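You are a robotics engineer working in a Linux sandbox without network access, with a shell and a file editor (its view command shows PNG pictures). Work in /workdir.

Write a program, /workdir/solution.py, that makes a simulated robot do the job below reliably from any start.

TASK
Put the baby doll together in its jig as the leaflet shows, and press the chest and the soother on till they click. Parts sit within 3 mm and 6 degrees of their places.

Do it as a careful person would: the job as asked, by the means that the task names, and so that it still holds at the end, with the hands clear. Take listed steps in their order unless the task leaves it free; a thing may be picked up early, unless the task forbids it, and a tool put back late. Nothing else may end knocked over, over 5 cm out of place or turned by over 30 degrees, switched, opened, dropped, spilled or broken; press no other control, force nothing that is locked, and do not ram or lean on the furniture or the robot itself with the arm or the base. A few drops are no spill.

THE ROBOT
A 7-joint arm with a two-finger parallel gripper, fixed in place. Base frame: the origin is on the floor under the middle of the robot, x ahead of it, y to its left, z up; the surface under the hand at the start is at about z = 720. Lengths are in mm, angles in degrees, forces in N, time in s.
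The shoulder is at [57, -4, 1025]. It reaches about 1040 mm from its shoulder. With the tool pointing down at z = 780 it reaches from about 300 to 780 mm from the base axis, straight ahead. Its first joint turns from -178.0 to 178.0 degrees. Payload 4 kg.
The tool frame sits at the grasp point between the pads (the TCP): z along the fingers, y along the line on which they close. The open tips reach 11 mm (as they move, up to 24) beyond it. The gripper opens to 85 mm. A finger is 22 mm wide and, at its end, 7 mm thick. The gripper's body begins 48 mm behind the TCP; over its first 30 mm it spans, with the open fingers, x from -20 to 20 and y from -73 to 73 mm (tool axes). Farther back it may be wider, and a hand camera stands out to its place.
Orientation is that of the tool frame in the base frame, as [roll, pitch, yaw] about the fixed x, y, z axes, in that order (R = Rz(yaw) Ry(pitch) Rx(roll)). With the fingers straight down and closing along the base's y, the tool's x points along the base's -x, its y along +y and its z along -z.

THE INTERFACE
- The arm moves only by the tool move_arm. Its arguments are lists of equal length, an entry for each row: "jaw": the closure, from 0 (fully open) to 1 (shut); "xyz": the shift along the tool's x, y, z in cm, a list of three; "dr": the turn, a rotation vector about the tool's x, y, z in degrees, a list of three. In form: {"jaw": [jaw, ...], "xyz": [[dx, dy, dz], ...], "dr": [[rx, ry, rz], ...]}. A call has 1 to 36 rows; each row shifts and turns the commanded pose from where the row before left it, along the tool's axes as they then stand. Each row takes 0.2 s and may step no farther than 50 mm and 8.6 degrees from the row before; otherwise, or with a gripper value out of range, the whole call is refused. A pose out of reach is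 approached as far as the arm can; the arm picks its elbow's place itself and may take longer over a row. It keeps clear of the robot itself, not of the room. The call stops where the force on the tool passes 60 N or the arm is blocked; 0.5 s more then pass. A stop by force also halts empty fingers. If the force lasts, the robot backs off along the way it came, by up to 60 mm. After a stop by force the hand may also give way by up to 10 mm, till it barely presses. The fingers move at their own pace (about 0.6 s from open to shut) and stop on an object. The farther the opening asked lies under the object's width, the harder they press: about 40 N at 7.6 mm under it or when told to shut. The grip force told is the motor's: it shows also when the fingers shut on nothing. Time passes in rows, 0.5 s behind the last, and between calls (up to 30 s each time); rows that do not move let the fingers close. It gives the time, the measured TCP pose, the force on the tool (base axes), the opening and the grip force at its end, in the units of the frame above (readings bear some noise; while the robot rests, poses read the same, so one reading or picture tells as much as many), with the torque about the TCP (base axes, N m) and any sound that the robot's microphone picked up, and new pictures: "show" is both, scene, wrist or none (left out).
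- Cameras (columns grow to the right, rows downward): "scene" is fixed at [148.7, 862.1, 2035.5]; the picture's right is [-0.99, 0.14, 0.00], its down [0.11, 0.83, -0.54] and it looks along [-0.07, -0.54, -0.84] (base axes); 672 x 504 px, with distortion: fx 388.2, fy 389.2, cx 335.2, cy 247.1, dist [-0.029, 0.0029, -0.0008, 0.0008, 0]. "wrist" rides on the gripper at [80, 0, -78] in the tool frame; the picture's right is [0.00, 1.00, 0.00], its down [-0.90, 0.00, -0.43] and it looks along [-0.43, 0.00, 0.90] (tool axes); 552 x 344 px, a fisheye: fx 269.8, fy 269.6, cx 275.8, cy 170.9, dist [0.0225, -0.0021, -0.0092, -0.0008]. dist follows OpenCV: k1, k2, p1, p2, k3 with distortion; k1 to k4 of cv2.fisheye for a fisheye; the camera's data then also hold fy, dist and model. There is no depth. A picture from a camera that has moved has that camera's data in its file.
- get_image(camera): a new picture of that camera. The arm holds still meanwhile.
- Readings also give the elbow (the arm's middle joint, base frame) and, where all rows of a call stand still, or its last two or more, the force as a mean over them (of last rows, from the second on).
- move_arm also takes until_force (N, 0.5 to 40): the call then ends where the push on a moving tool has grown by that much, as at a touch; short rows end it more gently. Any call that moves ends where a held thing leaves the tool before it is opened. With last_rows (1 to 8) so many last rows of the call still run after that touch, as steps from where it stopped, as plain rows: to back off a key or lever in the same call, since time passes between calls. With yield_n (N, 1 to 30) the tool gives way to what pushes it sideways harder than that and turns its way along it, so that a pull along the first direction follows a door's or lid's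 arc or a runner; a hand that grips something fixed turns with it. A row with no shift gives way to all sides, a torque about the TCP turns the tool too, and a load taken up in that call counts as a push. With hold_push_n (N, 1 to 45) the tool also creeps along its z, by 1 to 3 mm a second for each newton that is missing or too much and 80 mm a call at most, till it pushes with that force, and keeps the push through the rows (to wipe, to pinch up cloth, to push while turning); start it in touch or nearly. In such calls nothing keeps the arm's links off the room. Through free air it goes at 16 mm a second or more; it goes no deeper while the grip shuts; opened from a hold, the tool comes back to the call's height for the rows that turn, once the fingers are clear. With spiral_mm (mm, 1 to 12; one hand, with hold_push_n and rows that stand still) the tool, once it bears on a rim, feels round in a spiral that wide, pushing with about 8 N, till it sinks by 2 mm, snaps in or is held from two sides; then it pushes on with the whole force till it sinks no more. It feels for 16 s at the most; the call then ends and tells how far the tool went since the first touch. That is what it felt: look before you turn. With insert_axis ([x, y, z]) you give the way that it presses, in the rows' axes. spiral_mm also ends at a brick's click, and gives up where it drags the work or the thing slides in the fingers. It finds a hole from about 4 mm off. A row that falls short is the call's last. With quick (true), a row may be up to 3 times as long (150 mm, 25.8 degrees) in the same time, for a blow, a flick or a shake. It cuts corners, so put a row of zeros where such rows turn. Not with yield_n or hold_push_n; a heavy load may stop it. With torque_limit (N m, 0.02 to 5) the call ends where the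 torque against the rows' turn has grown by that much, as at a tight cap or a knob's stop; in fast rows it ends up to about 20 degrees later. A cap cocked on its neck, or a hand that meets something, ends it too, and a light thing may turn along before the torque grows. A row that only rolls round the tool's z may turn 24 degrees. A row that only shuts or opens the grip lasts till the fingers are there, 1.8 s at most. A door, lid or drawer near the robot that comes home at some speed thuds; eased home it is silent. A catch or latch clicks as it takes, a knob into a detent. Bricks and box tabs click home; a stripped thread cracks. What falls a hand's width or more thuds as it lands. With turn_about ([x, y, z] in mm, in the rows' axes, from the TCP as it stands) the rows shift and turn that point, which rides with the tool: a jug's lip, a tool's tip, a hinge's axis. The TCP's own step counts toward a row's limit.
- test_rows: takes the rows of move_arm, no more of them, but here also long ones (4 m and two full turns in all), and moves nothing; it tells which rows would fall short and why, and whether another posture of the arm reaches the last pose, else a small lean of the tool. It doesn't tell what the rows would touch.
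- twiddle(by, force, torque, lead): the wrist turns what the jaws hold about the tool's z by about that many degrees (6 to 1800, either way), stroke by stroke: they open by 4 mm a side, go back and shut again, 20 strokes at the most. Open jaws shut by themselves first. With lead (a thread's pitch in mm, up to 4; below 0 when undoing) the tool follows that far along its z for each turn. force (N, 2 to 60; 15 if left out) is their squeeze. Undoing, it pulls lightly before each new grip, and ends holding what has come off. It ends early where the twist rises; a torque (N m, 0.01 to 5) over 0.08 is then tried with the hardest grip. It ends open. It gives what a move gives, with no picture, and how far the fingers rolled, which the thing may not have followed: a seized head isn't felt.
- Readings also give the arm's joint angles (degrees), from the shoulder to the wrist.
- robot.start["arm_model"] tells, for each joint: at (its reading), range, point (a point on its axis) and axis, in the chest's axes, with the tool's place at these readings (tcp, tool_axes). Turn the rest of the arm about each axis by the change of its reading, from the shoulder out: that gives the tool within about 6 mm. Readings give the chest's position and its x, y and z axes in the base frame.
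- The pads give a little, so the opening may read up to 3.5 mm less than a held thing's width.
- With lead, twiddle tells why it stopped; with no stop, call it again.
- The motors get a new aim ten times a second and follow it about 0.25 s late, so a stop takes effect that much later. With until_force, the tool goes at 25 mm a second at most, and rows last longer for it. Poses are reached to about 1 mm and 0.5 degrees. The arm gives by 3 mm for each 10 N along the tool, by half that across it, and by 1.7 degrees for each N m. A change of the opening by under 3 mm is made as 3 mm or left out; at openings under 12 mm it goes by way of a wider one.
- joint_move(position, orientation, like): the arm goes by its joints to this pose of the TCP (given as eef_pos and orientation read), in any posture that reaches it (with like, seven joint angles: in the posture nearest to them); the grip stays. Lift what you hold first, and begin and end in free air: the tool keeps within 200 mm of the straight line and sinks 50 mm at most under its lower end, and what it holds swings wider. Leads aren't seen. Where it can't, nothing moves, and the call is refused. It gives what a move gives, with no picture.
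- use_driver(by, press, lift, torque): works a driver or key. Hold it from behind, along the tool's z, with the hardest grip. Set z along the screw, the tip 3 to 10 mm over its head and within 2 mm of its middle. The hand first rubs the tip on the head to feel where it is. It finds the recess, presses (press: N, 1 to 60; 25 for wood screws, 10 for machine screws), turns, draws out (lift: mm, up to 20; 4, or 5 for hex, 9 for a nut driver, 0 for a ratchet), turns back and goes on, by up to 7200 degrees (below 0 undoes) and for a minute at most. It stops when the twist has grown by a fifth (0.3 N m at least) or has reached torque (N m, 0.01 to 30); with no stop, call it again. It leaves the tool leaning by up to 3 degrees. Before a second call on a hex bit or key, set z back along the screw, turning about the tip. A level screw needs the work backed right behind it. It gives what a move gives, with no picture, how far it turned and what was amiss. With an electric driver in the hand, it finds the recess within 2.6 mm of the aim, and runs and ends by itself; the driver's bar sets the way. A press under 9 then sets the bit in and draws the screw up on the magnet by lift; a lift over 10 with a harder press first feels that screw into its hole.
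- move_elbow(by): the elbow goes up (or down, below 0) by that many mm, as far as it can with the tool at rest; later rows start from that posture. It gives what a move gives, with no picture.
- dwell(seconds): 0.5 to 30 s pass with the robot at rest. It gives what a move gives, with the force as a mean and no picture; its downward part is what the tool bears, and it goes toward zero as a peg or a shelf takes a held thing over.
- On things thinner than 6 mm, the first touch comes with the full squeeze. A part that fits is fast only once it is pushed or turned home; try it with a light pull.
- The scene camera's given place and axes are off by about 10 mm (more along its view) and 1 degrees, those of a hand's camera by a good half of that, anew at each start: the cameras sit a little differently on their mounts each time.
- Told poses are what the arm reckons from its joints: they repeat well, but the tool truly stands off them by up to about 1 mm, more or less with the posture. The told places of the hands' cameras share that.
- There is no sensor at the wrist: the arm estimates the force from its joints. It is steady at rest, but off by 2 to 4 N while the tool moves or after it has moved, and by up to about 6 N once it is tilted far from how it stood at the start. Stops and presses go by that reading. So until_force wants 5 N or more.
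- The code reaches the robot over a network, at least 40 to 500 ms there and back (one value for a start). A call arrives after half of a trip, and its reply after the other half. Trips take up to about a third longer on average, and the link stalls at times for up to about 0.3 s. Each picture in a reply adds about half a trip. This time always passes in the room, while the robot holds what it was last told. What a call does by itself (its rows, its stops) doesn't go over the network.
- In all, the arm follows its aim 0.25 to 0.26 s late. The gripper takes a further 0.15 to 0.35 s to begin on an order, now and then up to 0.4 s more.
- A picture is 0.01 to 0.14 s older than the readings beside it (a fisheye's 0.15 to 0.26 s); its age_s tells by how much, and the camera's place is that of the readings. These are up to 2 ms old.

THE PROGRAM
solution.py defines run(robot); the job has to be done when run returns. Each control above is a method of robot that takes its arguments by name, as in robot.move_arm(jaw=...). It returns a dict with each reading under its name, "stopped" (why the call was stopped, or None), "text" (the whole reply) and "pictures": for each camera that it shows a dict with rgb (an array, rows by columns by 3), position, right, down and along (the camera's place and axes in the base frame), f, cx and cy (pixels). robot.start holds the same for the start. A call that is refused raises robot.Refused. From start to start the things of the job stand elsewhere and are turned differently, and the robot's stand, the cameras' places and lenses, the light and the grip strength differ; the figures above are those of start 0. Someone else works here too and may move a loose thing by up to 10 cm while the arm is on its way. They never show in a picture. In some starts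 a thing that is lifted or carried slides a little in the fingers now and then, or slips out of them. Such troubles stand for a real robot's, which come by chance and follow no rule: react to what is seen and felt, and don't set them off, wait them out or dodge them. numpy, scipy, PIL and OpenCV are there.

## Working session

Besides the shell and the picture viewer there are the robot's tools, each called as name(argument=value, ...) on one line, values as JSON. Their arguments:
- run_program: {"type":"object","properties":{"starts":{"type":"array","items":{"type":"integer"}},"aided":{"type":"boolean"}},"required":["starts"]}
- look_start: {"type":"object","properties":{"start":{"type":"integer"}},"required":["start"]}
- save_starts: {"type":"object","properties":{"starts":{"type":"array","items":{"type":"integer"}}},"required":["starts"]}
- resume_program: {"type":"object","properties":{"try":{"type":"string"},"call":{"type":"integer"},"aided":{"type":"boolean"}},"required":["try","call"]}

Start 0 reads:
time_s: 0.0
eef_pos: [458.7, 32.4, 1050.8]
orientation: [-180.0, 0.0, 180.0]
wrist_force: [0.0, 0.0, 0.0]
wrist_torque: [0.0, 0.0, 0.0]
width: 85.0
grasp_force: 0.0
joint angles: [-38.7, 23.8, -63.1, 89.3, 21.4, 80.1, 153.8]
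elbow: [183.0, -110.0, 1411.9]
chest position: [0.1, -0.1, 1024.8]
chest axes: [[1.0, -0.0004, 0.0], [0.0004, 1.0, 0.0], [0.0, 0.0, 1.0]]
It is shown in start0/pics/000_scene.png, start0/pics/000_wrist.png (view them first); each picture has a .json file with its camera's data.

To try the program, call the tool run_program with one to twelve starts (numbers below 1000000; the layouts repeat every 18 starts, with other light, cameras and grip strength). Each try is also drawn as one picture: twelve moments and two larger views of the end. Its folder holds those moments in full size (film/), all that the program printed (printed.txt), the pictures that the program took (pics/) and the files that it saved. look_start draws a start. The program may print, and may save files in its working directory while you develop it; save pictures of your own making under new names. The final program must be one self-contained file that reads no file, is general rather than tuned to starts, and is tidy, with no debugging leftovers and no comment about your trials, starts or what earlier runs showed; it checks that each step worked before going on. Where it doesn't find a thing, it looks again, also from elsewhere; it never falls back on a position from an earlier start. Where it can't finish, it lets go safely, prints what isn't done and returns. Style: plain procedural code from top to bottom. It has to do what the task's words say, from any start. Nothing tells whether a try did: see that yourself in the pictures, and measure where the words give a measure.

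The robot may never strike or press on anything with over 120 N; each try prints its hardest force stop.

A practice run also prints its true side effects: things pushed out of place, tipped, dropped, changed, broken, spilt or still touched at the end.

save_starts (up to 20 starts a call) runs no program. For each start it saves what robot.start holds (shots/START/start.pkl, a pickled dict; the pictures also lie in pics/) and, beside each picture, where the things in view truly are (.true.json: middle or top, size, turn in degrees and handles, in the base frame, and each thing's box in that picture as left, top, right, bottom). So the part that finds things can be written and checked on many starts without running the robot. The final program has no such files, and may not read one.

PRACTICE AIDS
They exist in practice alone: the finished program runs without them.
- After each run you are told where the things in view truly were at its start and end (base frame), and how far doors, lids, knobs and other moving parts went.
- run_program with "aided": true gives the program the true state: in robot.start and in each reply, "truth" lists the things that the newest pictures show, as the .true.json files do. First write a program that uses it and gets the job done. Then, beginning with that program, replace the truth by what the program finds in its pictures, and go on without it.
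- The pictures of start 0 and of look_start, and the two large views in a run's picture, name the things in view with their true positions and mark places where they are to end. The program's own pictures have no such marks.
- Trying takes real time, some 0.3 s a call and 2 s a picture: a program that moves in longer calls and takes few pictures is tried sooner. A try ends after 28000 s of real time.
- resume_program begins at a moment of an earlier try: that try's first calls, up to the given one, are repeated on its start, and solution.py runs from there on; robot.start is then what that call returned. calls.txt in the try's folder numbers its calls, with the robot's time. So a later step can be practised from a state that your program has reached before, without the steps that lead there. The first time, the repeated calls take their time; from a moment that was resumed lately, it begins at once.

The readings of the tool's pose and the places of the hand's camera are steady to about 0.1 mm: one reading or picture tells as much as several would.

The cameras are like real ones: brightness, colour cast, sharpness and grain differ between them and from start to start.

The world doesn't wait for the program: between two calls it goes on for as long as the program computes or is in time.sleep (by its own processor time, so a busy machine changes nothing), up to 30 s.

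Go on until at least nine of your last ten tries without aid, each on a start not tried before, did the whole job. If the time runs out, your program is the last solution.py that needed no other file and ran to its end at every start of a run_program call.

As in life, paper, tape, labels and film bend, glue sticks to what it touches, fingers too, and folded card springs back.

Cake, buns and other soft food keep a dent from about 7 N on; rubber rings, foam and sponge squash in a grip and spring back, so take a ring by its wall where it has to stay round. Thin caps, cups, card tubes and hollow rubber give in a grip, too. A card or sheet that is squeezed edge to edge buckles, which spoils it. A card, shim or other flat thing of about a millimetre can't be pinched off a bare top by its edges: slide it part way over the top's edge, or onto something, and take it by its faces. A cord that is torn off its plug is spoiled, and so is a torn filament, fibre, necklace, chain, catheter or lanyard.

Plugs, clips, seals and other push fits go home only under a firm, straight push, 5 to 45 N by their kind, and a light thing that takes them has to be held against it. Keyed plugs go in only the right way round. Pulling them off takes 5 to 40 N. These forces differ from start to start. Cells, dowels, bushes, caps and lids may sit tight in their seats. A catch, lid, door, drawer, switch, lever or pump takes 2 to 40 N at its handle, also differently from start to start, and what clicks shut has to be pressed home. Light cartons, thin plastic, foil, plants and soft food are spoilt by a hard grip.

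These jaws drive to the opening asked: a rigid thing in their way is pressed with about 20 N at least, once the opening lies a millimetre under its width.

```bash
cd /workdir; ls -laR . | head -50; cat start0/pics/*.json
```

```text
.:
total 16
drwxr-xr-x  4 agent agent 4096 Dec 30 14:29 .
drwxr-xr-x 22 root  root  4096 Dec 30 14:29 ..
drwxr-xr-x  2 agent agent 4096 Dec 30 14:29 pics
drwxr-xr-x  3 agent agent 4096 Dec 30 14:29 start0

./pics:
total 8
drwxr-xr-x 2 agent agent 4096 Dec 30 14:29 .
drwxr-xr-x 4 agent agent 4096 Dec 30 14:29 ..

./start0:
total 12
drwxr-xr-x 3 agent agent 4096 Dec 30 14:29 .
drwxr-xr-x 4 agent agent 4096 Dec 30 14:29 ..
drwxr-xr-x 2 agent agent 4096 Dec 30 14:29 pics

./start0/pics:
total 752
drwxr-xr-x 2 agent agent   4096 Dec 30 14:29 .
drwxr-xr-x 3 agent agent   4096 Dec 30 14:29 ..
-rw-r--r-- 1 agent agent    274 Jan  1  1970 000_scene.json
-rw-r--r-- 1 agent agent 480412 Jan  1  1970 000_scene.png
-rw-r--r-- 1 agent agent    270 Jan  1  1970 000_wrist.json
-rw-r--r-- 1 agent agent 270089 Jan  1  1970 000_wrist.png
{"position": [148.7, 862.1, 2035.5], "right": [-0.9908, 0.1354, 0.0], "down": [0.1138, 0.8328, -0.5418], "along": [-0.0733, -0.5368, -0.8405], "f": 388.2, "cx": 335.2, "cy": 247.1, "fy": 389.2, "dist": [-0.029, 0.0029, -0.0008, 0.0008, 0], "model": "radial", "age_s": 0.106}{"position": [379.3, 33.4, 1128.4], "right": [0.0012, 1.0, 0.0013], "down": [0.9021, -0.0017, 0.4317], "along": [0.4317, 0.0006, -0.9021], "f": 269.8, "cx": 275.8, "cy": 170.9, "fy": 269.6, "dist": [0.0225, -0.0021, -0.0092, -0.0008], "model": "fisheye", "age_s": 0.178}
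```

View /workdir/start0/pics/000_scene.png

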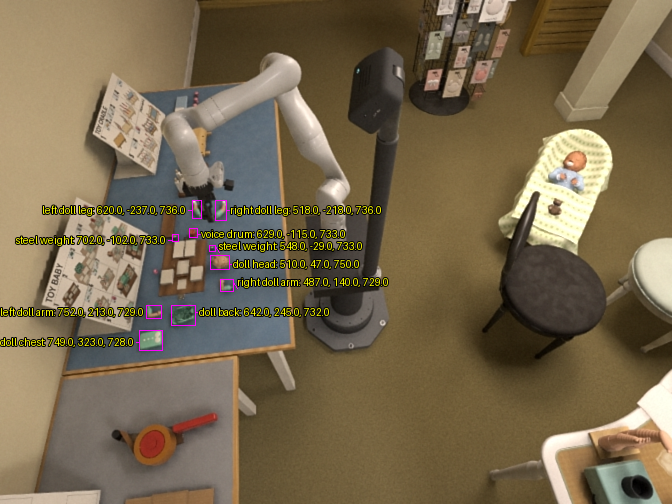

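View /workdir/start0/pics/000_wrist.png

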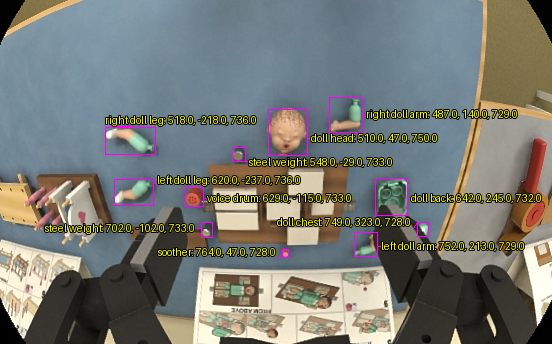

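save_starts(starts=[0,1,2,3,4,5,6,7,8,9,10,11,12,13,14,15,16,17])

```text
shots/0: start.pkl, pics/000_scene.true.json, pics/000_wrist.true.json
shots/1: start.pkl, pics/000_scene.true.json, pics/000_wrist.true.json
shots/2: start.pkl, pics/000_scene.true.json, pics/000_wrist.true.json
shots/3: start.pkl, pics/000_scene.true.json, pics/000_wrist.true.json
shots/4: start.pkl, pics/000_scene.true.json, pics/000_wrist.true.json
shots/5: start.pkl, pics/000_scene.true.json, pics/000_wrist.true.json
shots/6: start.pkl, pics/000_scene.true.json, pics/000_wrist.true.json
shots/7: start.pkl, pics/000_scene.true.json, pics/000_wrist.true.json
shots/8: start.pkl, pics/000_scene.true.json, pics/000_wrist.true.json
shots/9: start.pkl, pics/000_scene.true.json, pics/000_wrist.true.json
shots/10: start.pkl, pics/000_scene.true.json, pics/000_wrist.true.json
shots/11: start.pkl, pics/000_scene.true.json, pics/000_wrist.true.json
shots/12: start.pkl, pics/000_scene.true.json, pics/000_wrist.true.json
shots/13: start.pkl, pics/000_scene.true.json, pics/000_wrist.true.json
shots/14: start.pkl, pics/000_scene.true.json, pics/000_wrist.true.json
shots/15: start.pkl, pics/000_scene.true.json, pics/000_wrist.true.json
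shots/16: start.pkl, pics/000_scene.true.json, pics/000_wrist.true.json
shots/17: start.pkl, pics/000_scene.true.json, pics/000_wrist.true.json
```

look_start(start=1)

```text
time_s: 0.0
eef_pos: [439.4, 319.1, 1049.6]
orientation: [-180.0, 0.0, 180.0]
wrist_force: [0.0, 0.0, 0.0]
wrist_torque: [0.0, 0.0, 0.0]
width: 85.1
grasp_force: 0.0
joint angles: [39.6, 26.0, -0.7, 72.0, 0.3, 82.0, 139.8]
elbow: [206.0, 113.0, 1403.0]
chest position: [0.0, 0.1, 1024.8]
chest axes: [[1.0, -0.0004, 0.0], [0.0004, 1.0, 0.0], [0.0, 0.0, 1.0]]
pictures: runs/002_start1/pics/000_scene.png, runs/002_start1/pics/000_wrist.png
```

```bash
cd /workdir; cat shots/0/pics/000_wrist.true.json; echo; cat shots/0/pics/000_scene.true.json; python3 -c "
import pickle
d=pickle.load(open('shots/0/start.pkl','rb'))
for k,v in d.items():
    if k!='pictures': print(k,':',v)
print({k:{a:b for a,b in v.items() if a!='rgb'} for k,v in d['pictures'].items()})
"; nproc; free -g; python3 -V; pip list 2>/dev/null
```

```text
{"time_s": 0.0, "things": [{"name": "doll back", "centre": [642.0, 245.0, 732.0], "size": [76.0, 58.0, 24.0], "yaw": -168.0, "tilt": 0, "foot_top_z": [720.0, 744.0], "box": [375, 178, 407, 215]}, {"name": "right doll leg", "centre": [518.0, -218.0, 736.0], "size": [88.0, 35.0, 31.0], "yaw": -106.0, "tilt": 0, "foot_top_z": [720.0, 751.0], "box": [105, 127, 155, 154]}, {"name": "right doll arm", "centre": [487.0, 140.0, 729.0], "size": [50.0, 52.0, 18.0], "yaw": 92.0, "tilt": 0, "foot_top_z": [720.0, 738.0], "box": [329, 97, 362, 132]}, {"name": "left doll leg", "centre": [620.0, -237.0, 736.0], "size": [88.0, 35.0, 31.0], "yaw": -77.0, "tilt": 0, "foot_top_z": [720.0, 751.0], "box": [114, 179, 153, 205]}, {"name": "left doll arm", "centre": [752.0, 213.0, 729.0], "size": [50.0, 52.0,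 18.0], "yaw": 17.0, "tilt": 0, "foot_top_z": [720.0, 738.0], "box": [354, 232, 377, 256]}, {"name": "doll head", "centre": [510.0, 47.0, 750.0], "size": [74.0, 59.0, 59.0], "yaw": -9.0, "tilt": 0, "foot_top_z": [720.0, 779.0], "box": [268, 109, 307, 155]}, {"name": "steel weight", "centre": [702.0, -102.0, 733.0], "size": [16.0, 16.0, 26.0], "yaw": -128.0, "tilt": 0, "foot_top_z": [720.0, 746.0], "box": [201, 222, 212, 237]}, {"name": "steel weight", "centre": [548.0, -29.0, 733.0], "size": [16.0, 16.0, 26.0], "yaw": 104.0, "tilt": 0, "foot_top_z": [720.0, 746.0], "box": [232, 147, 245, 161]}, {"name": "voice drum", "centre": [629.0, -115.0, 733.0], "size": [26.0, 26.0, 26.0], "yaw": -13.0, "tilt": 0, "foot_top_z": [720.0, 746.0], "box": [185, 187, 203, 206]}, {"name": "doll chest", "centre": [749.0, 323.0, 728.0], "size": [76.0, 58.0, 16.0], "yaw": 7.0, "tilt": 0, "foot_top_z": [720.0, 736.0], "box": [417, 222, 428, 236]}, {"name": "soother", "centre": [764.0, 47.0, 728.0], "size": [14.0, 14.0, 16.0], "yaw": -167.0, "tilt": 0, "foot_top_z": [720.0, 736.0], "box": [282, 249, 288, 257]}]}
{"time_s": 0.0, "things": [{"name": "doll back", "centre": [642.0, 245.0, 732.0], "size": [76.0, 58.0, 24.0], "yaw": -168.0, "tilt": 0, "foot_top_z": [720.0, 744.0], "box": [171, 305, 195, 325]}, {"name": "right doll leg", "centre": [518.0, -218.0, 736.0], "size": [88.0, 35.0, 31.0], "yaw": -106.0, "tilt": 0, "foot_top_z": [720.0, 751.0], "box": [215, 200, 226, 220]}, {"name": "right doll arm", "centre": [487.0, 140.0, 729.0], "size": [50.0, 52.0, 18.0], "yaw": 92.0, "tilt": 0, "foot_top_z": [720.0, 738.0], "box": [220, 279, 233, 291]}, {"name": "left doll leg", "centre": [620.0, -237.0, 736.0], "size": [88.0, 35.0, 31.0], "yaw": -77.0, "tilt": 0, "foot_top_z": [720.0, 751.0], "box": [192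, 200, 201, 218]}, {"name": "left doll arm", "centre": [752.0, 213.0, 729.0], "size": [50.0, 52.0, 18.0], "yaw": 17.0, "tilt": 0, "foot_top_z": [720.0, 738.0], "box": [146, 305, 161, 318]}, {"name": "doll head", "centre": [510.0, 47.0, 750.0], "size": [74.0, 59.0, 59.0], "yaw": -9.0, "tilt": 0, "foot_top_z": [720.0, 779.0], "box": [210, 255, 229, 269]}, {"name": "steel weight", "centre": [702.0, -102.0, 733.0], "size": [16.0, 16.0, 26.0], "yaw": -128.0, "tilt": 0, "foot_top_z": [720.0, 746.0], "box": [172, 234, 178, 241]}, {"name": "steel weight", "centre": [548.0, -29.0, 733.0], "size": [16.0, 16.0, 26.0], "yaw": 104.0, "tilt": 0, "foot_top_z": [720.0, 746.0], "box": [209, 245, 215, 251]}, {"name": "voice drum", "centre": [629.0, -115.0, 733.0], "size": [26.0, 26.0, 26.0], "yaw": -13.0, "tilt": 0, "foot_top_z": [720.0, 746.0], "box": [189, 228, 197, 237]}, {"name": "doll chest", "centre": [749.0, 323.0, 728.0], "size": [76.0, 58.0, 16.0], "yaw": 7.0, "tilt": 0, "foot_top_z": [720.0, 736.0], "box": [139, 330, 162, 350]}, {"name": "soother", "centre": [764.0, 47.0, 728.0], "size": [14.0, 14.0, 16.0], "yaw": -167.0, "tilt": 0, "foot_top_z": [720.0, 736.0]}]}stopped : None
text : time_s: 0.0
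eef_pos: [458.7, 32.4, 1050.8]
orientation: [-180.0, 0.0, 180.0]
wrist_force: [0.0, 0.0, 0.0]
wrist_torque: [0.0, 0.0, 0.0]
width: 85.0
grasp_force: 0.0
joint angles: [-38.7, 23.8, -63.1, 89.3, 21.4, 80.1, 153.8]
elbow: [183.0, -110.0, 1411.9]
chest position: [0.1, -0.1, 1024.8]
chest axes: [[1.0, -0.0004, 0.0], [0.0004, 1.0, 0.0], [0.0, 0.0, 1.0]]
time_s : 0.0
eef_pos : [458.7, 32.4, 1050.8]
orientation : [-180.0, 0.0, 180.0]
wrist_force : [0.0, 0.0, 0.0]
wrist_torque : [0.0, 0.0, 0.0]
width : 85.0
grasp_force : 0.0
joint angles : [-38.7, 23.8, -63.1, 89.3, 21.4, 80.1, 153.8]
elbow : [183.0, -110.0, 1411.9]
chest position : [0.1, -0.1, 1024.8]
chest axes : [[1.0, -0.0004, 0.0], [0.0004, 1.0, 0.0], [0.0, 0.0, 1.0]]
arm_model : {'at': [-38.66, 23.81, -63.05, 89.29, 21.39, 80.1, 153.85], 'range': [[-175.0, 175.0], [-126.0, 126.0], [-175.0, 175.0], [2.0, 145.0], [-175.0, 175.0], [-117.0, 117.0], [-175.0, 175.0]], 'point': [[60.0, 0.0, -128.4], [56.6, -4.2, 0.0], [119.0, -62.2, 192.5], [183.0, -109.8, 387.3], [365.1, -13.8, 353.8], [458.7, 32.3, 335.6], [458.7, 32.6, 168.2]], 'axis': [[0.0, 0.0, 1.0], [0.6247, 0.7809, 0.0], [-0.3152, 0.2522, -0.9149], [-0.3538, 0.8633, 0.3598], [-0.8844, -0.434, 0.1716], [-0.4404, 0.8978, 0.0005], [-0.0001, -0.0006, 1.0]], 'slides': [False, False, False, False, False, False, False], 'tcp': [458.7, 32.7, 26.1], 'tool_axes': [[-1.0, 0.0003, -0.0001], [0.0003, 1.0, 0.0006], [0.0001, 0.0006, -1.0]]}
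{'scene': {'position': array([ 148.7,  862.1, 2035.5]), 'right': array([-0.9908,  0.1354,  0.    ]), 'down': array([ 0.1138,  0.8328, -0.5418]), 'along': array([-0.0733, -0.5368, -0.8405]), 'f': 388.2, 'cx': 335.2, 'cy': 247.1, 'fy': 389.2, 'dist': array([-0.029 ,  0.0029, -0.0008,  0.0008,  0.    ]), 'model': 'radial', 'age_s': 0.106}, 'wrist': {'position': array([ 379.3,   33.4, 1128.4]), 'right': array([0.0012, 1.    , 0.0013]), 'down': array([ 0.9021, -0.0017,  0.4317]), 'along': array([ 4.317e-01,  6.000e-04, -9.021e-01]), 'f': 269.8, 'cx': 275.8, 'cy': 170.9, 'fy': 269.6, 'dist': array([ 0.0225, -0.0021, -0.0092, -0.0008]), 'model': 'fisheye', 'age_s': 0.178}}
2
               total        used        free      shared  buff/cache   available
Mem:               3           0           3           0           0           3
Swap:              0           0           0
Python 3.13.15
```

View /workdir/runs/002_start1/pics/000_scene.png

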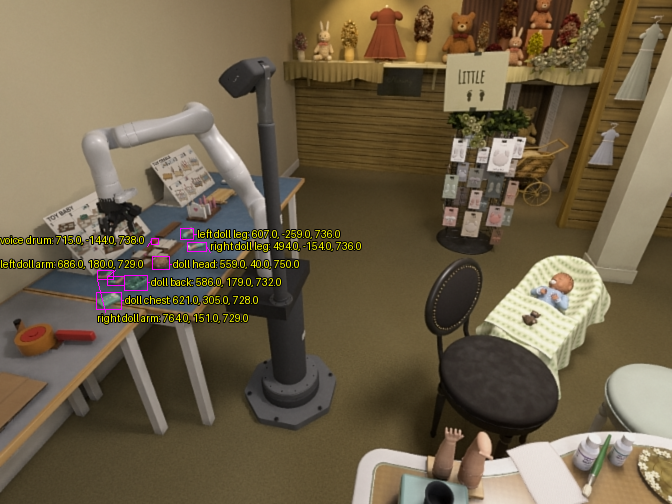

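View /workdir/runs/002_start1/pics/000_wrist.png

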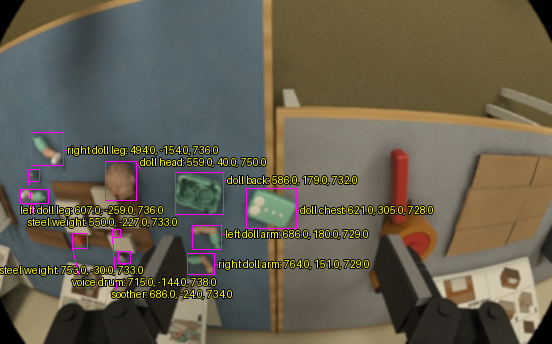

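```bash
cd /workdir; python3 -c "
import numpy, scipy, cv2, PIL; print(numpy.__version__, scipy.__version__, cv2.__version__, PIL.__version__)
import pkgutil; print([m.name for m in pkgutil.iter_modules() if 'site-packages' in str(m.module_finder)])
"; which gcc g++ cc
cat > mont.py <<'E'
import pickle, json, numpy as np, cv2
W=[];S=[]
for s in range(18):
    d=pickle.load(open(f'shots/{s}/start.pkl','rb'))
    w=d['pictures']['wrist']['rgb'][:,:,::-1].copy(); cv2.putText(w,str(s),(10,25),0,0.9,(0,255,255),2); W.append(w)
    w=d['pictures']['scene']['rgb'][:,:,::-1].copy(); cv2.putText(w,str(s),(10,25),0,0.9,(0,255,255),2); S.append(w)
    T={}
    for c in ('scene','wrist'):
        for t in json.load(open(f'shots/{s}/pics/000_{c}.true.json'))['things']:
            T[(t['name'],tuple(t['centre']))]=t
    print('START',s,d['eef_pos'],d['joint angles'], d['pictures']['scene']['position'], d['pictures']['wrist']['rgb'].shape, d['pictures']['wrist']['f'])
    for k in sorted(T): t=T[k]; print('   ',t['name'],t['centre'],t['size'],t['yaw'],t['tilt'],t['foot_top_z'], {a:b for a,b in t.items() if a not in ('name','centre','size','yaw','tilt','foot_top_z','box')})
for i in range(2):
    cv2.imwrite(f'm_w{i}.png',np.vstack([np.hstack(W[i*9+j*3:i*9+j*3+3]) for j in range(3)]))
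    cv2.imwrite(f'm_s{i}.png',np.vstack([np.hstack(S[i*9+j*3:i*9+j*3+3]) for j in range(3)]))
E
python3 mont.py
```

```text
2.3.5 1.16.1 4.12.0 12.3.0
['OpenGL', 'PIL', 'absl', 'etils', 'fsspec', 'glfw', 'importlib_resources', 'mujoco', 'numpy', 'scipy', 'typing_extensions', 'zipp']
START 0 [458.7, 32.4, 1050.8] [-38.7, 23.8, -63.1, 89.3, 21.4, 80.1, 153.8] [ 148.7  862.1 2035.5] (344, 552, 3) 269.8
    doll back [642.0, 245.0, 732.0] [76.0, 58.0, 24.0] -168.0 0 [720.0, 744.0] {}
    doll chest [749.0, 323.0, 728.0] [76.0, 58.0, 16.0] 7.0 0 [720.0, 736.0] {}
    doll head [510.0, 47.0, 750.0] [74.0, 59.0, 59.0] -9.0 0 [720.0, 779.0] {}
    left doll arm [752.0, 213.0, 729.0] [50.0, 52.0, 18.0] 17.0 0 [720.0, 738.0] {}
    left doll leg [620.0, -237.0, 736.0] [88.0, 35.0, 31.0] -77.0 0 [720.0, 751.0] {}
    right doll arm [487.0, 140.0, 729.0] [50.0, 52.0, 18.0] 92.0 0 [720.0, 738.0] {}
    right doll leg [518.0, -218.0, 736.0] [88.0, 35.0, 31.0] -106.0 0 [720.0, 751.0] {}
    soother [764.0, 47.0, 728.0] [14.0, 14.0, 16.0] -167.0 0 [720.0, 736.0] {}
    steel weight [548.0, -29.0, 733.0] [16.0, 16.0, 26.0] 104.0 0 [720.0, 746.0] {}
    steel weight [702.0, -102.0, 733.0] [16.0, 16.0, 26.0] -128.0 0 [720.0, 746.0] {}
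    voice drum [629.0, -115.0, 733.0] [26.0, 26.0, 26.0] -13.0 0 [720.0, 746.0] {}
START 1 [439.4, 319.1, 1049.6] [39.6, 26.0, -0.7, 72.0, 0.3, 82.0, 139.8] [-498.5 1270.2 1647.4] (344, 552, 3) 269.8
    doll back [586.0, 179.0, 732.0] [76.0, 58.0, 24.0] -108.0 0 [720.0, 744.0] {}
    doll chest [621.0, 305.0, 728.0] [76.0, 58.0, 16.0] 65.0 0 [720.0, 736.0] {}
    doll head [559.0, 40.0, 750.0] [74.0, 59.0, 59.0] 11.0 0 [720.0, 779.0] {}
    left doll arm [686.0, 180.0, 729.0] [50.0, 52.0, 18.0] 98.0 0 [720.0, 738.0] {}
    left doll leg [607.0, -259.0, 736.0] [88.0, 35.0, 31.0] -105.0 0 [720.0, 751.0] {}
    right doll arm [764.0, 151.0, 729.0] [50.0, 52.0, 18.0] -171.0 0 [720.0, 738.0] {}
    right doll leg [494.0, -154.0, 736.0] [88.0, 35.0, 31.0] 61.0 0 [720.0, 751.0] {}
    soother [686.0, -24.0, 734.0] [14.0, 14.0, 16.0] 151.0 18 [723.0, 744.0] {}
    steel weight [550.0, -227.0, 733.0] [16.0, 16.0, 26.0] -158.0 0 [720.0, 746.0] {}
    steel weight [753.0, -30.0, 733.0] [16.0, 16.0, 26.0] 37.0 0 [720.0, 746.0] {}
    voice drum [715.0, -144.0, 738.0] [26.0, 26.0, 26.0] -58.0 0 [725.0, 751.0] {}
START 2 [500.4, -212.1, 1003.7] [-3.4, 28.7, 36.4, 81.0, -17.1, 75.8, -139.5] [-370.7 1146.3 2047.2] (344, 552, 3) 269.8
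    doll back [516.0, 255.0, 732.0] [76.0, 58.0, 24.0] 81.0 0 [720.0, 744.0] {}
    doll chest [719.0, 481.0, 728.0] [76.0, 58.0, 16.0] 80.0 0 [720.0, 736.0] {}
    doll head [818.0, 429.0, 750.0] [74.0, 59.0, 59.0] -46.0 0 [720.0, 779.0] {}
    footboard [648.0, -245.0, 773.0] [14.0, 104.0, 96.0] -90.0 0 [725.0, 821.0] {}
    headboard [648.0, -195.0, 773.0] [14.0, 104.0, 97.0] -90.0 0 [725.0, 822.0] {}
    left doll arm [629.0, 431.0, 729.0] [50.0, 52.0, 18.0] -80.0 0 [720.0, 738.0] {}
    left doll leg [572.0, -17.0, 736.0] [88.0, 35.0, 31.0] -92.0 0 [720.0, 751.0] {}
    right doll arm [395.0, 335.0, 729.0] [50.0, 52.0, 18.0] -59.0 0 [720.0, 738.0] {}
    right doll leg [468.0, 149.0, 736.0] [88.0, 35.0, 31.0] 80.0 0 [720.0, 751.0] {}
    soother [600.0, 101.0, 734.0] [14.0, 14.0, 16.0] -135.0 0 [725.0, 742.0] {}
    spindle [618.0, -341.0, 767.0] [14.0, 14.0, 85.0] -90.0 0 [725.0, 810.0] {}
    spindle [618.0, -295.0, 767.0] [14.0, 14.0, 85.0] -90.0 0 [725.0, 810.0] {}
    spindle [678.0, -295.0, 767.0] [14.0, 14.0, 85.0] -90.0 0 [725.0, 810.0] {}
    steel weight [699.0, -51.0, 733.0] [16.0, 16.0, 26.0] -15.0 0 [720.0, 746.0] {}
    steel weight [831.0, -122.0, 733.0] [16.0, 16.0, 26.0] -79.0 0 [720.0, 746.0] {}
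    voice drum [471.0, -15.0, 733.0] [26.0, 26.0, 26.0] -107.0 0 [720.0, 746.0] {}
START 3 [477.5, 259.5, 998.0] [19.4, 28.6, -20.0, 79.5, 9.8, 73.7, 140.2] [-754.8 1128.1 1841.6] (344, 552, 3) 269.8
    doll back [599.0, 335.0, 732.0] [76.0, 58.0, 24.0] 69.0 0 [720.0, 744.0] {}
    doll chest [523.0, 20.0, 728.0] [76.0, 58.0, 16.0] 1.0 0 [720.0, 736.0] {}
    doll head [465.0, 146.0, 750.0] [74.0, 59.0, 59.0] -159.0 0 [720.0, 779.0] {}
    left doll arm [731.0, 285.0, 729.0] [50.0, 52.0, 18.0] 106.0 0 [720.0, 738.0] {}
    left doll leg [638.0, -220.0, 736.0] [88.0, 35.0, 31.0] -86.0 0 [720.0, 751.0] {}
    right doll arm [636.0, 234.0, 729.0] [50.0, 52.0, 18.0] 100.0 0 [720.0, 738.0] {}
    right doll leg [498.0, -146.0, 736.0] [88.0, 35.0, 31.0] -70.0 0 [720.0, 751.0] {}
    soother [731.0, -88.0, 728.0] [14.0, 14.0, 16.0] -172.0 0 [720.0, 736.0] {}
    steel weight [692.0, -111.0, 733.0] [16.0, 16.0, 26.0] 174.0 0 [720.0, 746.0] {}
    steel weight [823.0, -225.0, 733.0] [16.0, 16.0, 26.0] -76.0 0 [720.0, 746.0] {}
    voice drum [765.0, -37.0, 733.0] [26.0, 26.0, 26.0] 78.0 0 [720.0, 746.0] {}
START 4 [543.0, -12.1, 996.1] [-31.9, 35.8, -53.7, 80.8, 28.9, 77.8, 157.4] [-527.5 1240.5 1731.7] (344, 552, 3) 269.8
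    doll back [478.0, 47.0, 732.0] [76.0, 58.0, 24.0] 140.0 0 [720.0, 744.0] {}
    doll chest [496.0, 181.0, 728.0] [76.0, 58.0, 16.0] -43.0 0 [720.0, 736.0] {}
    doll head [723.0, 321.0, 750.0] [74.0, 59.0, 59.0] 177.0 0 [720.0, 779.0] {}
    headboard [648.0, -345.0, 773.0] [14.0, 104.0, 97.0] -90.0 0 [725.0, 822.0] {}
    leaflet [925.0, 58.0, 853.0] [420.0, 193.0, 265.0] -89.0 0 [720.0, 985.0] {}
    left doll arm [511.0, 296.0, 729.0] [50.0, 52.0, 18.0] -152.0 0 [720.0, 738.0] {}
    left doll leg [632.0, -185.0, 736.0] [88.0, 35.0, 31.0] -97.0 0 [720.0, 751.0] {}
    parts holder [743.0, -218.0, 726.0] [170.0, 50.0, 12.0] -69.0 0 [720.0, 732.0] {}
    right doll arm [620.0, 261.0, 729.0] [50.0, 52.0, 18.0] -175.0 0 [720.0, 738.0] {}
    right doll leg [519.0, -173.0, 736.0] [88.0, 35.0, 31.0] -155.0 0 [720.0, 751.0] {}
    soother [518.0, -27.0, 728.0] [14.0, 14.0, 16.0] 172.0 0 [720.0, 736.0] {}
    steel weight [635.0, -295.0, 733.0] [16.0, 16.0, 26.0] -132.0 0 [720.0, 746.0] {}
    steel weight [728.0, -145.0, 745.0] [16.0, 16.0, 26.0] 171.0 0 [732.0, 758.0] {}
    voice drum [698.0, -206.0, 733.0] [26.0, 26.0, 26.0] -176.0 0 [720.0, 746.0] {}
START 5 [455.4, 63.6, 1031.0] [-34.6, 25.5, -64.2, 92.0, 23.4, 77.3, 147.3] [-263.  1203.3 1867.5] (344, 552, 3) 269.8
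    doll back [390.0, 287.0, 732.0] [76.0, 58.0, 24.0] 47.0 0 [720.0, 744.0] {}
    doll chest [635.0, 322.0, 728.0] [76.0, 58.0, 16.0] -54.0 0 [720.0, 736.0] {}
    doll head [544.0, 51.0, 750.0] [74.0, 59.0, 59.0] -62.0 0 [720.0, 779.0] {}
    left doll arm [787.0, 383.0, 729.0] [50.0, 52.0, 18.0] 10.0 0 [720.0, 738.0] {}
    left doll leg [616.0, -144.0, 736.0] [88.0, 35.0, 31.0] -109.0 0 [720.0, 751.0] {}
    right doll arm [455.0, 174.0, 729.0] [50.0, 52.0, 18.0] 10.0 0 [720.0, 738.0] {}
    right doll leg [393.0, 24.0, 736.0] [88.0, 35.0, 31.0] 53.0 0 [720.0, 751.0] {}
    soother [458.0, -256.0, 728.0] [14.0, 14.0, 16.0] 83.0 0 [720.0, 736.0] {}
    steel weight [729.0, -44.0, 733.0] [16.0, 16.0, 26.0] -30.0 0 [720.0, 746.0] {}
    steel weight [773.0, -45.0, 733.0] [16.0, 16.0, 26.0] 137.0 0 [720.0, 746.0] {}
    voice drum [582.0, -65.0, 733.0] [26.0, 26.0, 26.0] 107.0 0 [720.0, 746.0] {}
START 6 [433.7, 75.8, 1069.4] [-39.6, 25.6, -76.1, 89.6, 24.9, 84.3, 142.3] [9.0000e-01 1.2636e+03 1.8816e+03] (344, 552, 3) 269.8
    doll back [563.0, 486.0, 732.0] [76.0, 58.0, 24.0] 44.0 0 [720.0, 744.0] {}
    doll chest [696.0, 394.0, 728.0] [76.0, 58.0, 16.0] 17.0 0 [720.0, 736.0] {}
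    doll head [408.0, 320.0, 750.0] [74.0, 59.0, 59.0] 30.0 0 [720.0, 779.0] {}
    left doll arm [533.0, 244.0, 729.0] [50.0, 52.0, 18.0] 157.0 0 [720.0, 738.0] {}
    left doll leg [637.0, -76.0, 736.0] [88.0, 35.0, 31.0] -110.0 0 [720.0, 751.0] {}
    right doll arm [778.0, 294.0, 729.0] [50.0, 52.0, 18.0] -150.0 0 [720.0, 738.0] {}
    right doll leg [494.0, -65.0, 736.0] [88.0, 35.0, 31.0] -52.0 0 [720.0, 751.0] {}
    soother [657.0, 14.0, 728.0] [14.0, 14.0, 16.0] 133.0 0 [720.0, 736.0] {}
    steel weight [676.0, 217.0, 745.0] [16.0, 16.0, 26.0] 133.0 0 [732.0, 758.0] {}
    steel weight [781.0, 215.0, 733.0] [16.0, 16.0, 26.0] 69.0 0 [720.0, 746.0] {}
    voice drum [573.0, -100.0, 733.0] [26.0, 26.0, 26.0] 13.0 0 [720.0, 746.0] {}
START 7 [456.8, -56.0, 1068.7] [119.1, -43.3, 80.1, 89.6, 43.0, 97.0, 143.8] [-902.4 1630.8 1747.3] (344, 552, 3) 269.8
    doll back [388.0, 96.0, 732.0] [76.0, 58.0, 24.0] -72.0 0 [720.0, 744.0] {}
    doll chest [742.0, 399.0, 728.0] [76.0, 58.0, 16.0] 64.0 0 [720.0, 736.0] {}
    doll head [577.0, 262.0, 750.0] [74.0, 59.0, 59.0] 6.0 0 [720.0, 779.0] {}
    left doll arm [677.0, 247.0, 729.0] [50.0, 52.0, 18.0] -69.0 0 [720.0, 738.0] {}
    left doll leg [651.0, -182.0, 736.0] [88.0, 35.0, 31.0] -117.0 0 [720.0, 751.0] {}
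    right doll arm [496.0, 109.0, 729.0] [50.0, 52.0, 18.0] -71.0 0 [720.0, 738.0] {}
    right doll leg [472.0, -137.0, 736.0] [88.0, 35.0, 31.0] -130.0 0 [720.0, 751.0] {}
    soother [582.0, -161.0, 728.0] [14.0, 14.0, 16.0] -54.0 0 [720.0, 736.0] {}
    steel weight [606.0, -22.0, 738.0] [16.0, 16.0, 26.0] -94.0 0 [725.0, 751.0] {}
    steel weight [697.0, -293.0, 733.0] [16.0, 16.0, 26.0] 135.0 0 [720.0, 746.0] {}
    voice drum [794.0, -332.0, 733.0] [26.0, 26.0, 26.0] 59.0 0 [720.0, 746.0] {}
START 8 [325.0, 324.9, 1022.8] [50.9, 16.5, 0.4, 91.3, -0.1, 72.2, 129.5] [-663.4 1902.6 1995.8] (344, 552, 3) 269.8
    doll back [589.0, 155.0, 732.0] [76.0, 58.0, 24.0] 51.0 0 [720.0, 744.0] {}
    doll chest [491.0, -16.0, 728.0] [76.0, 58.0, 16.0] 169.0 0 [720.0, 736.0] {}
    doll head [741.0, 252.0, 750.0] [74.0, 59.0, 59.0] -176.0 0 [720.0, 779.0] {}
    left doll arm [771.0, 62.0, 729.0] [50.0, 52.0, 18.0] 174.0 0 [720.0, 738.0] {}
    left doll leg [657.0, -334.0, 736.0] [88.0, 35.0, 31.0] -77.0 0 [720.0, 751.0] {}
    right doll arm [723.0, 173.0, 729.0] [50.0, 52.0, 18.0] 175.0 0 [720.0, 738.0] {}
    right doll leg [553.0, -250.0, 736.0] [88.0, 35.0, 31.0] -67.0 0 [720.0, 751.0] {}
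    soother [583.0, -86.0, 734.0] [14.0, 14.0, 16.0] 109.0 0 [725.0, 742.0] {}
    steel weight [470.0, -151.0, 733.0] [16.0, 16.0, 26.0] 138.0 0 [720.0, 746.0] {}
    steel weight [651.0, 2.0, 740.0] [16.0, 16.0, 26.0] -94.0 0 [727.0, 753.0] {}
    voice drum [739.0, -129.0, 738.0] [26.0, 26.0, 26.0] 155.0 0 [725.0, 751.0] {}
START 9 [437.7, 301.8, 1006.4] [30.4, 26.4, -12.8, 80.4, 5.8, 73.9, 136.7] [ -978.3 -1336.7  1746.8] (344, 552, 3) 269.8
    doll back [532.0, 381.0, 732.0] [76.0, 58.0, 24.0] 34.0 0 [720.0, 744.0] {}
    doll chest [405.0, 173.0, 728.0] [76.0, 58.0, 16.0] 31.0 0 [720.0, 736.0] {}
    doll head [502.0, -24.0, 750.0] [74.0, 59.0, 59.0] -10.0 0 [720.0, 779.0] {}
    left doll arm [550.0, 64.0, 729.0] [50.0, 52.0, 18.0] 114.0 0 [720.0, 738.0] {}
    left doll leg [615.0, -142.0, 736.0] [88.0, 35.0, 31.0] -64.0 0 [720.0, 751.0] {}
    right doll arm [741.0, 324.0, 729.0] [50.0, 52.0, 18.0] 85.0 0 [720.0, 738.0] {}
    right doll leg [457.0, -170.0, 736.0] [88.0, 35.0, 31.0] 16.0 0 [720.0, 751.0] {}
    soother [589.0, 6.0, 734.0] [14.0, 14.0, 16.0] 93.0 0 [725.0, 742.0] {}
    steel weight [478.0, 65.0, 733.0] [16.0, 16.0, 26.0] 104.0 0 [720.0, 746.0] {}
    steel weight [821.0, -204.0, 733.0] [16.0, 16.0, 26.0] -84.0 0 [720.0, 746.0] {}
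    voice drum [780.0, 85.0, 733.0] [26.0, 26.0, 26.0] 126.0 0 [720.0, 746.0] {}
START 10 [352.5, 326.3, 998.3] [46.6, 20.0, -1.9, 90.9, 0.6, 68.9, 131.4] [ -337.3 -1772.9  2037. ] (344, 552, 3) 269.8
    doll back [488.0, 346.0, 732.0] [76.0, 58.0, 24.0] -21.0 0 [720.0, 744.0] {}
    doll chest [833.0, 297.0, 728.0] [76.0, 58.0, 16.0] 90.0 0 [720.0, 736.0] {}
    doll head [603.0, 273.0, 750.0] [74.0, 59.0, 59.0] 70.0 0 [720.0, 779.0] {}
    left doll arm [713.0, 267.0, 729.0] [50.0, 52.0, 18.0] 143.0 0 [720.0, 738.0] {}
    left doll leg [626.0, -235.0, 736.0] [88.0, 35.0, 31.0] -101.0 0 [720.0, 751.0] {}
    right doll arm [535.0, 125.0, 729.0] [50.0, 52.0, 18.0] -161.0 0 [720.0, 738.0] {}
    right doll leg [458.0, -126.0, 736.0] [88.0, 35.0, 31.0] 49.0 0 [720.0, 751.0] {}
    soother [584.0, -5.0, 734.0] [14.0, 14.0, 16.0] 99.0 0 [725.0, 742.0] {}
    steel weight [535.0, 11.0, 733.0] [16.0, 16.0, 26.0] 21.0 0 [720.0, 746.0] {}
    voice drum [723.0, -59.0, 738.0] [26.0, 26.0, 26.0] -8.0 0 [725.0, 751.0] {}
START 11 [445.8, -112.2, 1040.0] [13.6, 15.1, 39.1, 92.9, -9.8, 75.4, -153.0] [-459.5 1655.3 1893.9] (344, 552, 3) 269.8
    doll back [414.0, 201.0, 732.0] [76.0, 58.0, 24.0] -121.0 0 [720.0, 744.0] {}
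    doll chest [656.0, 278.0, 728.0] [76.0, 58.0, 16.0] 95.0 0 [720.0, 736.0] {}
    doll head [562.0, 372.0, 750.0] [74.0, 59.0, 59.0] -117.0 0 [720.0, 779.0] {}
    footboard [648.0, -345.0, 773.0] [14.0, 104.0, 96.0] -90.0 0 [725.0, 821.0] {}
    headboard [648.0, -295.0, 773.0] [14.0, 104.0, 97.0] -90.0 0 [725.0, 822.0] {}
    left doll arm [769.0, 154.0, 729.0] [50.0, 52.0, 18.0] -21.0 0 [720.0, 738.0] {}
    left doll leg [619.0, -183.0, 736.0] [88.0, 35.0, 31.0] -108.0 0 [720.0, 751.0] {}
    parts holder [738.0, -145.0, 726.0] [170.0, 50.0, 12.0] -90.0 0 [720.0, 732.0] {}
    right doll arm [512.0, 37.0, 729.0] [50.0, 52.0, 18.0] 171.0 0 [720.0, 738.0] {}
    right doll leg [449.0, -68.0, 736.0] [88.0, 35.0, 31.0] -30.0 0 [720.0, 751.0] {}
    spindle [618.0, -395.0, 767.0] [14.0, 14.0, 85.0] -90.0 0 [725.0, 810.0] {}
    steel weight [774.0, 5.0, 733.0] [16.0, 16.0, 26.0] 13.0 0 [720.0, 746.0] {}
    steel weight [841.0, -171.0, 733.0] [16.0, 16.0, 26.0] -139.0 0 [720.0, 746.0] {}
    voice drum [687.0, -78.0, 733.0] [26.0, 26.0, 26.0] 3.0 90 [715.0, 751.0] {}
START 12 [451.9, 85.0, 1044.5] [-31.6, 25.0, -64.6, 90.0, 22.8, 79.6, 145.0] [-422.  1418.7 1726.4] (344, 552, 3) 269.8
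    doll back [496.0, 416.0, 732.0] [76.0, 58.0, 24.0] -33.0 0 [720.0, 744.0] {}
    doll chest [798.0, 481.0, 728.0] [76.0, 58.0, 16.0] 138.0 0 [720.0, 736.0] {}
    doll head [556.0, 102.0, 750.0] [74.0, 59.0, 59.0] 83.0 0 [720.0, 779.0] {}
    left doll arm [518.0, 305.0, 729.0] [50.0, 52.0, 18.0] 61.0 0 [720.0, 738.0] {}
    left doll leg [582.0, -64.0, 736.0] [88.0, 35.0, 31.0] -107.0 0 [720.0, 751.0] {}
    right doll arm [743.0, 326.0, 729.0] [50.0, 52.0, 18.0] -61.0 0 [720.0, 738.0] {}
    right doll leg [432.0, 10.0, 736.0] [88.0, 35.0, 31.0] -43.0 0 [720.0, 751.0] {}
    soother [775.0, 79.0, 728.0] [14.0, 14.0, 16.0] 41.0 0 [720.0, 736.0] {}
    steel weight [535.0, 174.0, 733.0] [16.0, 16.0, 26.0] 10.0 0 [720.0, 746.0] {}
    steel weight [668.0, -30.0, 733.0] [16.0, 16.0, 26.0] -93.0 0 [720.0, 746.0] {}
    voice drum [637.0, 203.0, 739.0] [26.0, 26.0, 26.0] 74.0 4 [725.0, 753.0] {}
START 13 [543.6, -8.8, 975.9] [-32.5, 37.7, -55.3, 83.1, 31.3, 75.4, 155.0] [ -34.  1297.8 2160.6] (344, 552, 3) 269.8
    doll back [873.0, 245.0, 732.0] [76.0, 58.0, 24.0] -176.0 0 [720.0, 744.0] {}
    doll chest [685.0, 160.0, 728.0] [76.0, 58.0, 16.0] 64.0 0 [720.0, 736.0] {}
    doll head [534.0, -2.0, 750.0] [74.0, 59.0, 59.0] -31.0 0 [720.0, 779.0] {}
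    leaflet [912.0, -62.0, 853.0] [420.0, 193.0, 265.0] -95.0 0 [720.0, 985.0] {}
    left doll arm [574.0, 234.0, 729.0] [50.0, 52.0, 18.0] 118.0 0 [720.0, 738.0] {}
    left doll leg [607.0, -281.0, 736.0] [88.0, 35.0, 31.0] -124.0 0 [720.0, 751.0] {}
    parts holder [738.0, -295.0, 726.0] [170.0, 50.0, 12.0] -90.0 0 [720.0, 732.0] {}
    right doll arm [443.0, 139.0, 729.0] [50.0, 52.0, 18.0] -35.0 0 [720.0, 738.0] {}
    right doll leg [485.0, -160.0, 736.0] [88.0, 35.0, 31.0] 102.0 0 [720.0, 751.0] {}
    soother [794.0, -349.0, 728.0] [14.0, 14.0, 16.0] 168.0 0 [720.0, 736.0] {}
    steel weight [587.0, -200.0, 733.0] [16.0, 16.0, 26.0] 107.0 0 [720.0, 746.0] {}
    steel weight [637.0, -367.0, 733.0] [16.0, 16.0, 26.0] 118.0 0 [720.0, 746.0] {}
    voice drum [579.0, -102.0, 738.0] [26.0, 26.0, 26.0] 22.0 0 [725.0, 751.0] {}
START 14 [525.6, -139.6, 967.7] [11.1, 32.2, 45.6, 86.1, -23.6, 71.6, -142.5] [-565.6 1348.6 1754.4] (344, 552, 3) 269.8
    doll back [561.0, 430.0, 732.0] [76.0, 58.0, 24.0] 79.0 0 [720.0, 744.0] {}
    doll chest [869.0, 434.0, 728.0] [76.0, 58.0, 16.0] -100.0 0 [720.0, 736.0] {}
    doll head [659.0, 385.0, 750.0] [74.0, 59.0, 59.0] 96.0 0 [720.0, 779.0] {}
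    footboard [698.0, -245.0, 773.0] [14.0, 104.0, 96.0] -90.0 0 [725.0, 821.0] {}
    headboard [698.0, -195.0, 773.0] [14.0, 104.0, 97.0] -90.0 0 [725.0, 822.0] {}
    left doll arm [562.0, 304.0, 729.0] [50.0, 52.0, 18.0] -38.0 0 [720.0, 738.0] {}
    left doll leg [699.0, -31.0, 736.0] [88.0, 35.0, 31.0] -98.0 0 [720.0, 751.0] {}
    peg holder [698.0, -266.0, 728.0] [186.0, 120.0, 16.0] -90.0 0 [720.0, 736.0] {}
    right doll arm [511.0, 152.0, 729.0] [50.0, 52.0, 18.0] -125.0 0 [720.0, 738.0] {}
    right doll leg [580.0, -75.0, 736.0] [88.0, 35.0, 31.0] 121.0 0 [720.0, 751.0] {}
    soother [758.0, 183.0, 734.0] [14.0, 14.0, 16.0] 18.0 0 [725.0, 742.0] {}
    spindle [668.0, -341.0, 767.0] [14.0, 14.0, 85.0] -90.0 0 [725.0, 810.0] {}
    spindle [668.0, -295.0, 767.0] [14.0, 14.0, 85.0] -90.0 0 [725.0, 810.0] {}
    steel weight [530.0, 64.0, 733.0] [16.0, 16.0, 26.0] -148.0 0 [720.0, 746.0] {}
    steel weight [852.0, -138.0, 728.0] [16.0, 16.0, 26.0] 90.0 90 [717.0, 739.0] {}
    voice drum [757.0, -75.0, 733.0] [26.0, 26.0, 26.0] -126.0 0 [720.0, 746.0] {}
START 15 [469.3, 210.6, 1048.2] [5.8, 24.6, -33.3, 78.9, 13.4, 80.4, 141.1] [-806.4  880.7 2055.7] (344, 552, 3) 269.8
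    doll back [743.0, 327.0, 732.0] [76.0, 58.0, 24.0] -134.0 0 [720.0, 744.0] {}
    doll chest [483.0, 162.0, 728.0] [76.0, 58.0, 16.0] 58.0 0 [720.0, 736.0] {}
    doll head [583.0, 353.0, 750.0] [74.0, 59.0, 59.0] 77.0 0 [720.0, 779.0] {}
    left doll arm [445.0, -11.0, 729.0] [50.0, 52.0, 18.0] 165.0 0 [720.0, 738.0] {}
    left doll leg [610.0, -196.0, 736.0] [88.0, 35.0, 31.0] -60.0 0 [720.0, 751.0] {}
    right doll arm [492.0, 319.0, 729.0] [50.0, 52.0, 18.0] 114.0 0 [720.0, 738.0] {}
    right doll leg [759.0, 12.0, 736.0] [88.0, 35.0, 31.0] -78.0 2 [719.0, 752.0] {}
    soother [516.0, -69.0, 728.0] [14.0, 14.0, 16.0] -91.0 0 [720.0, 736.0] {}
    steel weight [640.0, 23.0, 745.0] [16.0, 16.0, 26.0] 26.0 0 [732.0, 758.0] {}
    steel weight [705.0, -109.0, 733.0] [16.0, 16.0, 26.0] 103.0 0 [720.0, 746.0] {}
    voice drum [521.0, -243.0, 733.0] [26.0, 26.0, 26.0] 91.0 0 [720.0, 746.0] {}
START 16 [454.3, 71.3, 1048.8] [-33.6, 24.7, -64.6, 89.5, 22.5, 80.1, 147.2] [-198.9 1316.7 1808. ] (344, 552, 3) 269.8
    doll back [436.0, 303.0, 732.0] [76.0, 58.0, 24.0] 138.0 0 [720.0, 744.0] {}
    doll chest [675.0, 457.0, 728.0] [76.0, 58.0, 16.0] 156.0 0 [720.0, 736.0] {}
    doll head [581.0, 337.0, 750.0] [74.0, 59.0, 59.0] -119.0 0 [720.0, 779.0] {}
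    left doll arm [674.0, 367.0, 729.0] [50.0, 52.0, 18.0] -89.0 0 [720.0, 738.0] {}
    left doll leg [582.0, -120.0, 736.0] [88.0, 35.0, 31.0] -78.0 0 [720.0, 751.0] {}
    right doll arm [483.0, 436.0, 729.0] [50.0, 52.0, 18.0] -176.0 0 [720.0, 738.0] {}
    right doll leg [474.0, 164.0, 736.0] [88.0, 35.0, 31.0] 151.0 0 [720.0, 751.0] {}
    soother [598.0, -42.0, 728.0] [14.0, 14.0, 16.0] 106.0 0 [720.0, 736.0] {}
    steel weight [554.0, -36.0, 733.0] [16.0, 16.0, 26.0] -148.0 0 [720.0, 746.0] {}
    steel weight [640.0, 210.0, 739.0] [16.0, 16.0, 26.0] 50.0 10 [725.0, 754.0] {}
    voice drum [802.0, -189.0, 733.0] [26.0, 26.0, 26.0] 123.0 0 [720.0, 746.0] {}
START 17 [543.6, -2.2, 983.5] [-31.1, 36.7, -54.0, 82.3, 29.9, 76.1, 155.4] [-1526.  -1147.5  2318.9] (344, 552, 3) 269.8
    doll back [741.0, -160.0, 732.0] [76.0, 58.0, 24.0] 131.0 0 [720.0, 744.0] {}
    doll chest [607.0, -87.0, 728.0] [76.0, 58.0, 16.0] -176.0 0 [720.0, 736.0] {}
    doll head [670.0, 16.0, 750.0] [74.0, 59.0, 59.0] 104.0 0 [720.0, 779.0] {}
    left doll arm [762.0, -304.0, 729.0] [50.0, 52.0, 18.0] -69.0 0 [720.0, 738.0] {}
    left doll leg [383.0, -509.0, 736.0] [88.0, 35.0, 31.0] -165.0 0 [720.0, 751.0] {}
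    right doll arm [910.0, -215.0, 729.0] [50.0, 52.0, 18.0] 127.0 0 [720.0, 738.0] {}
    right doll leg [429.0, -238.0, 736.0] [88.0, 35.0, 31.0] -41.0 0 [720.0, 751.0] {}
    soother [372.0, -367.0, 728.0] [14.0, 14.0, 16.0] 28.0 0 [720.0, 736.0] {}
    steel weight [305.0, -399.0, 733.0] [16.0, 16.0, 26.0] 60.0 0 [720.0, 746.0] {}
    steel weight [646.0, -323.0, 745.0] [16.0, 16.0, 26.0] 168.0 3 [731.0, 758.0] {}
    voice drum [429.0, -332.0, 733.0] [26.0, 26.0, 26.0] 76.0 0 [720.0, 746.0] {}which: no gcc in (/usr/local/sbin:/usr/local/bin:/usr/sbin:/usr/bin:/sbin:/bin)
which: no g++ in (/usr/local/sbin:/usr/local/bin:/usr/sbin:/usr/bin:/sbin:/bin)
which: no cc in (/usr/local/sbin:/usr/local/bin:/usr/sbin:/usr/bin:/sbin:/bin)
```

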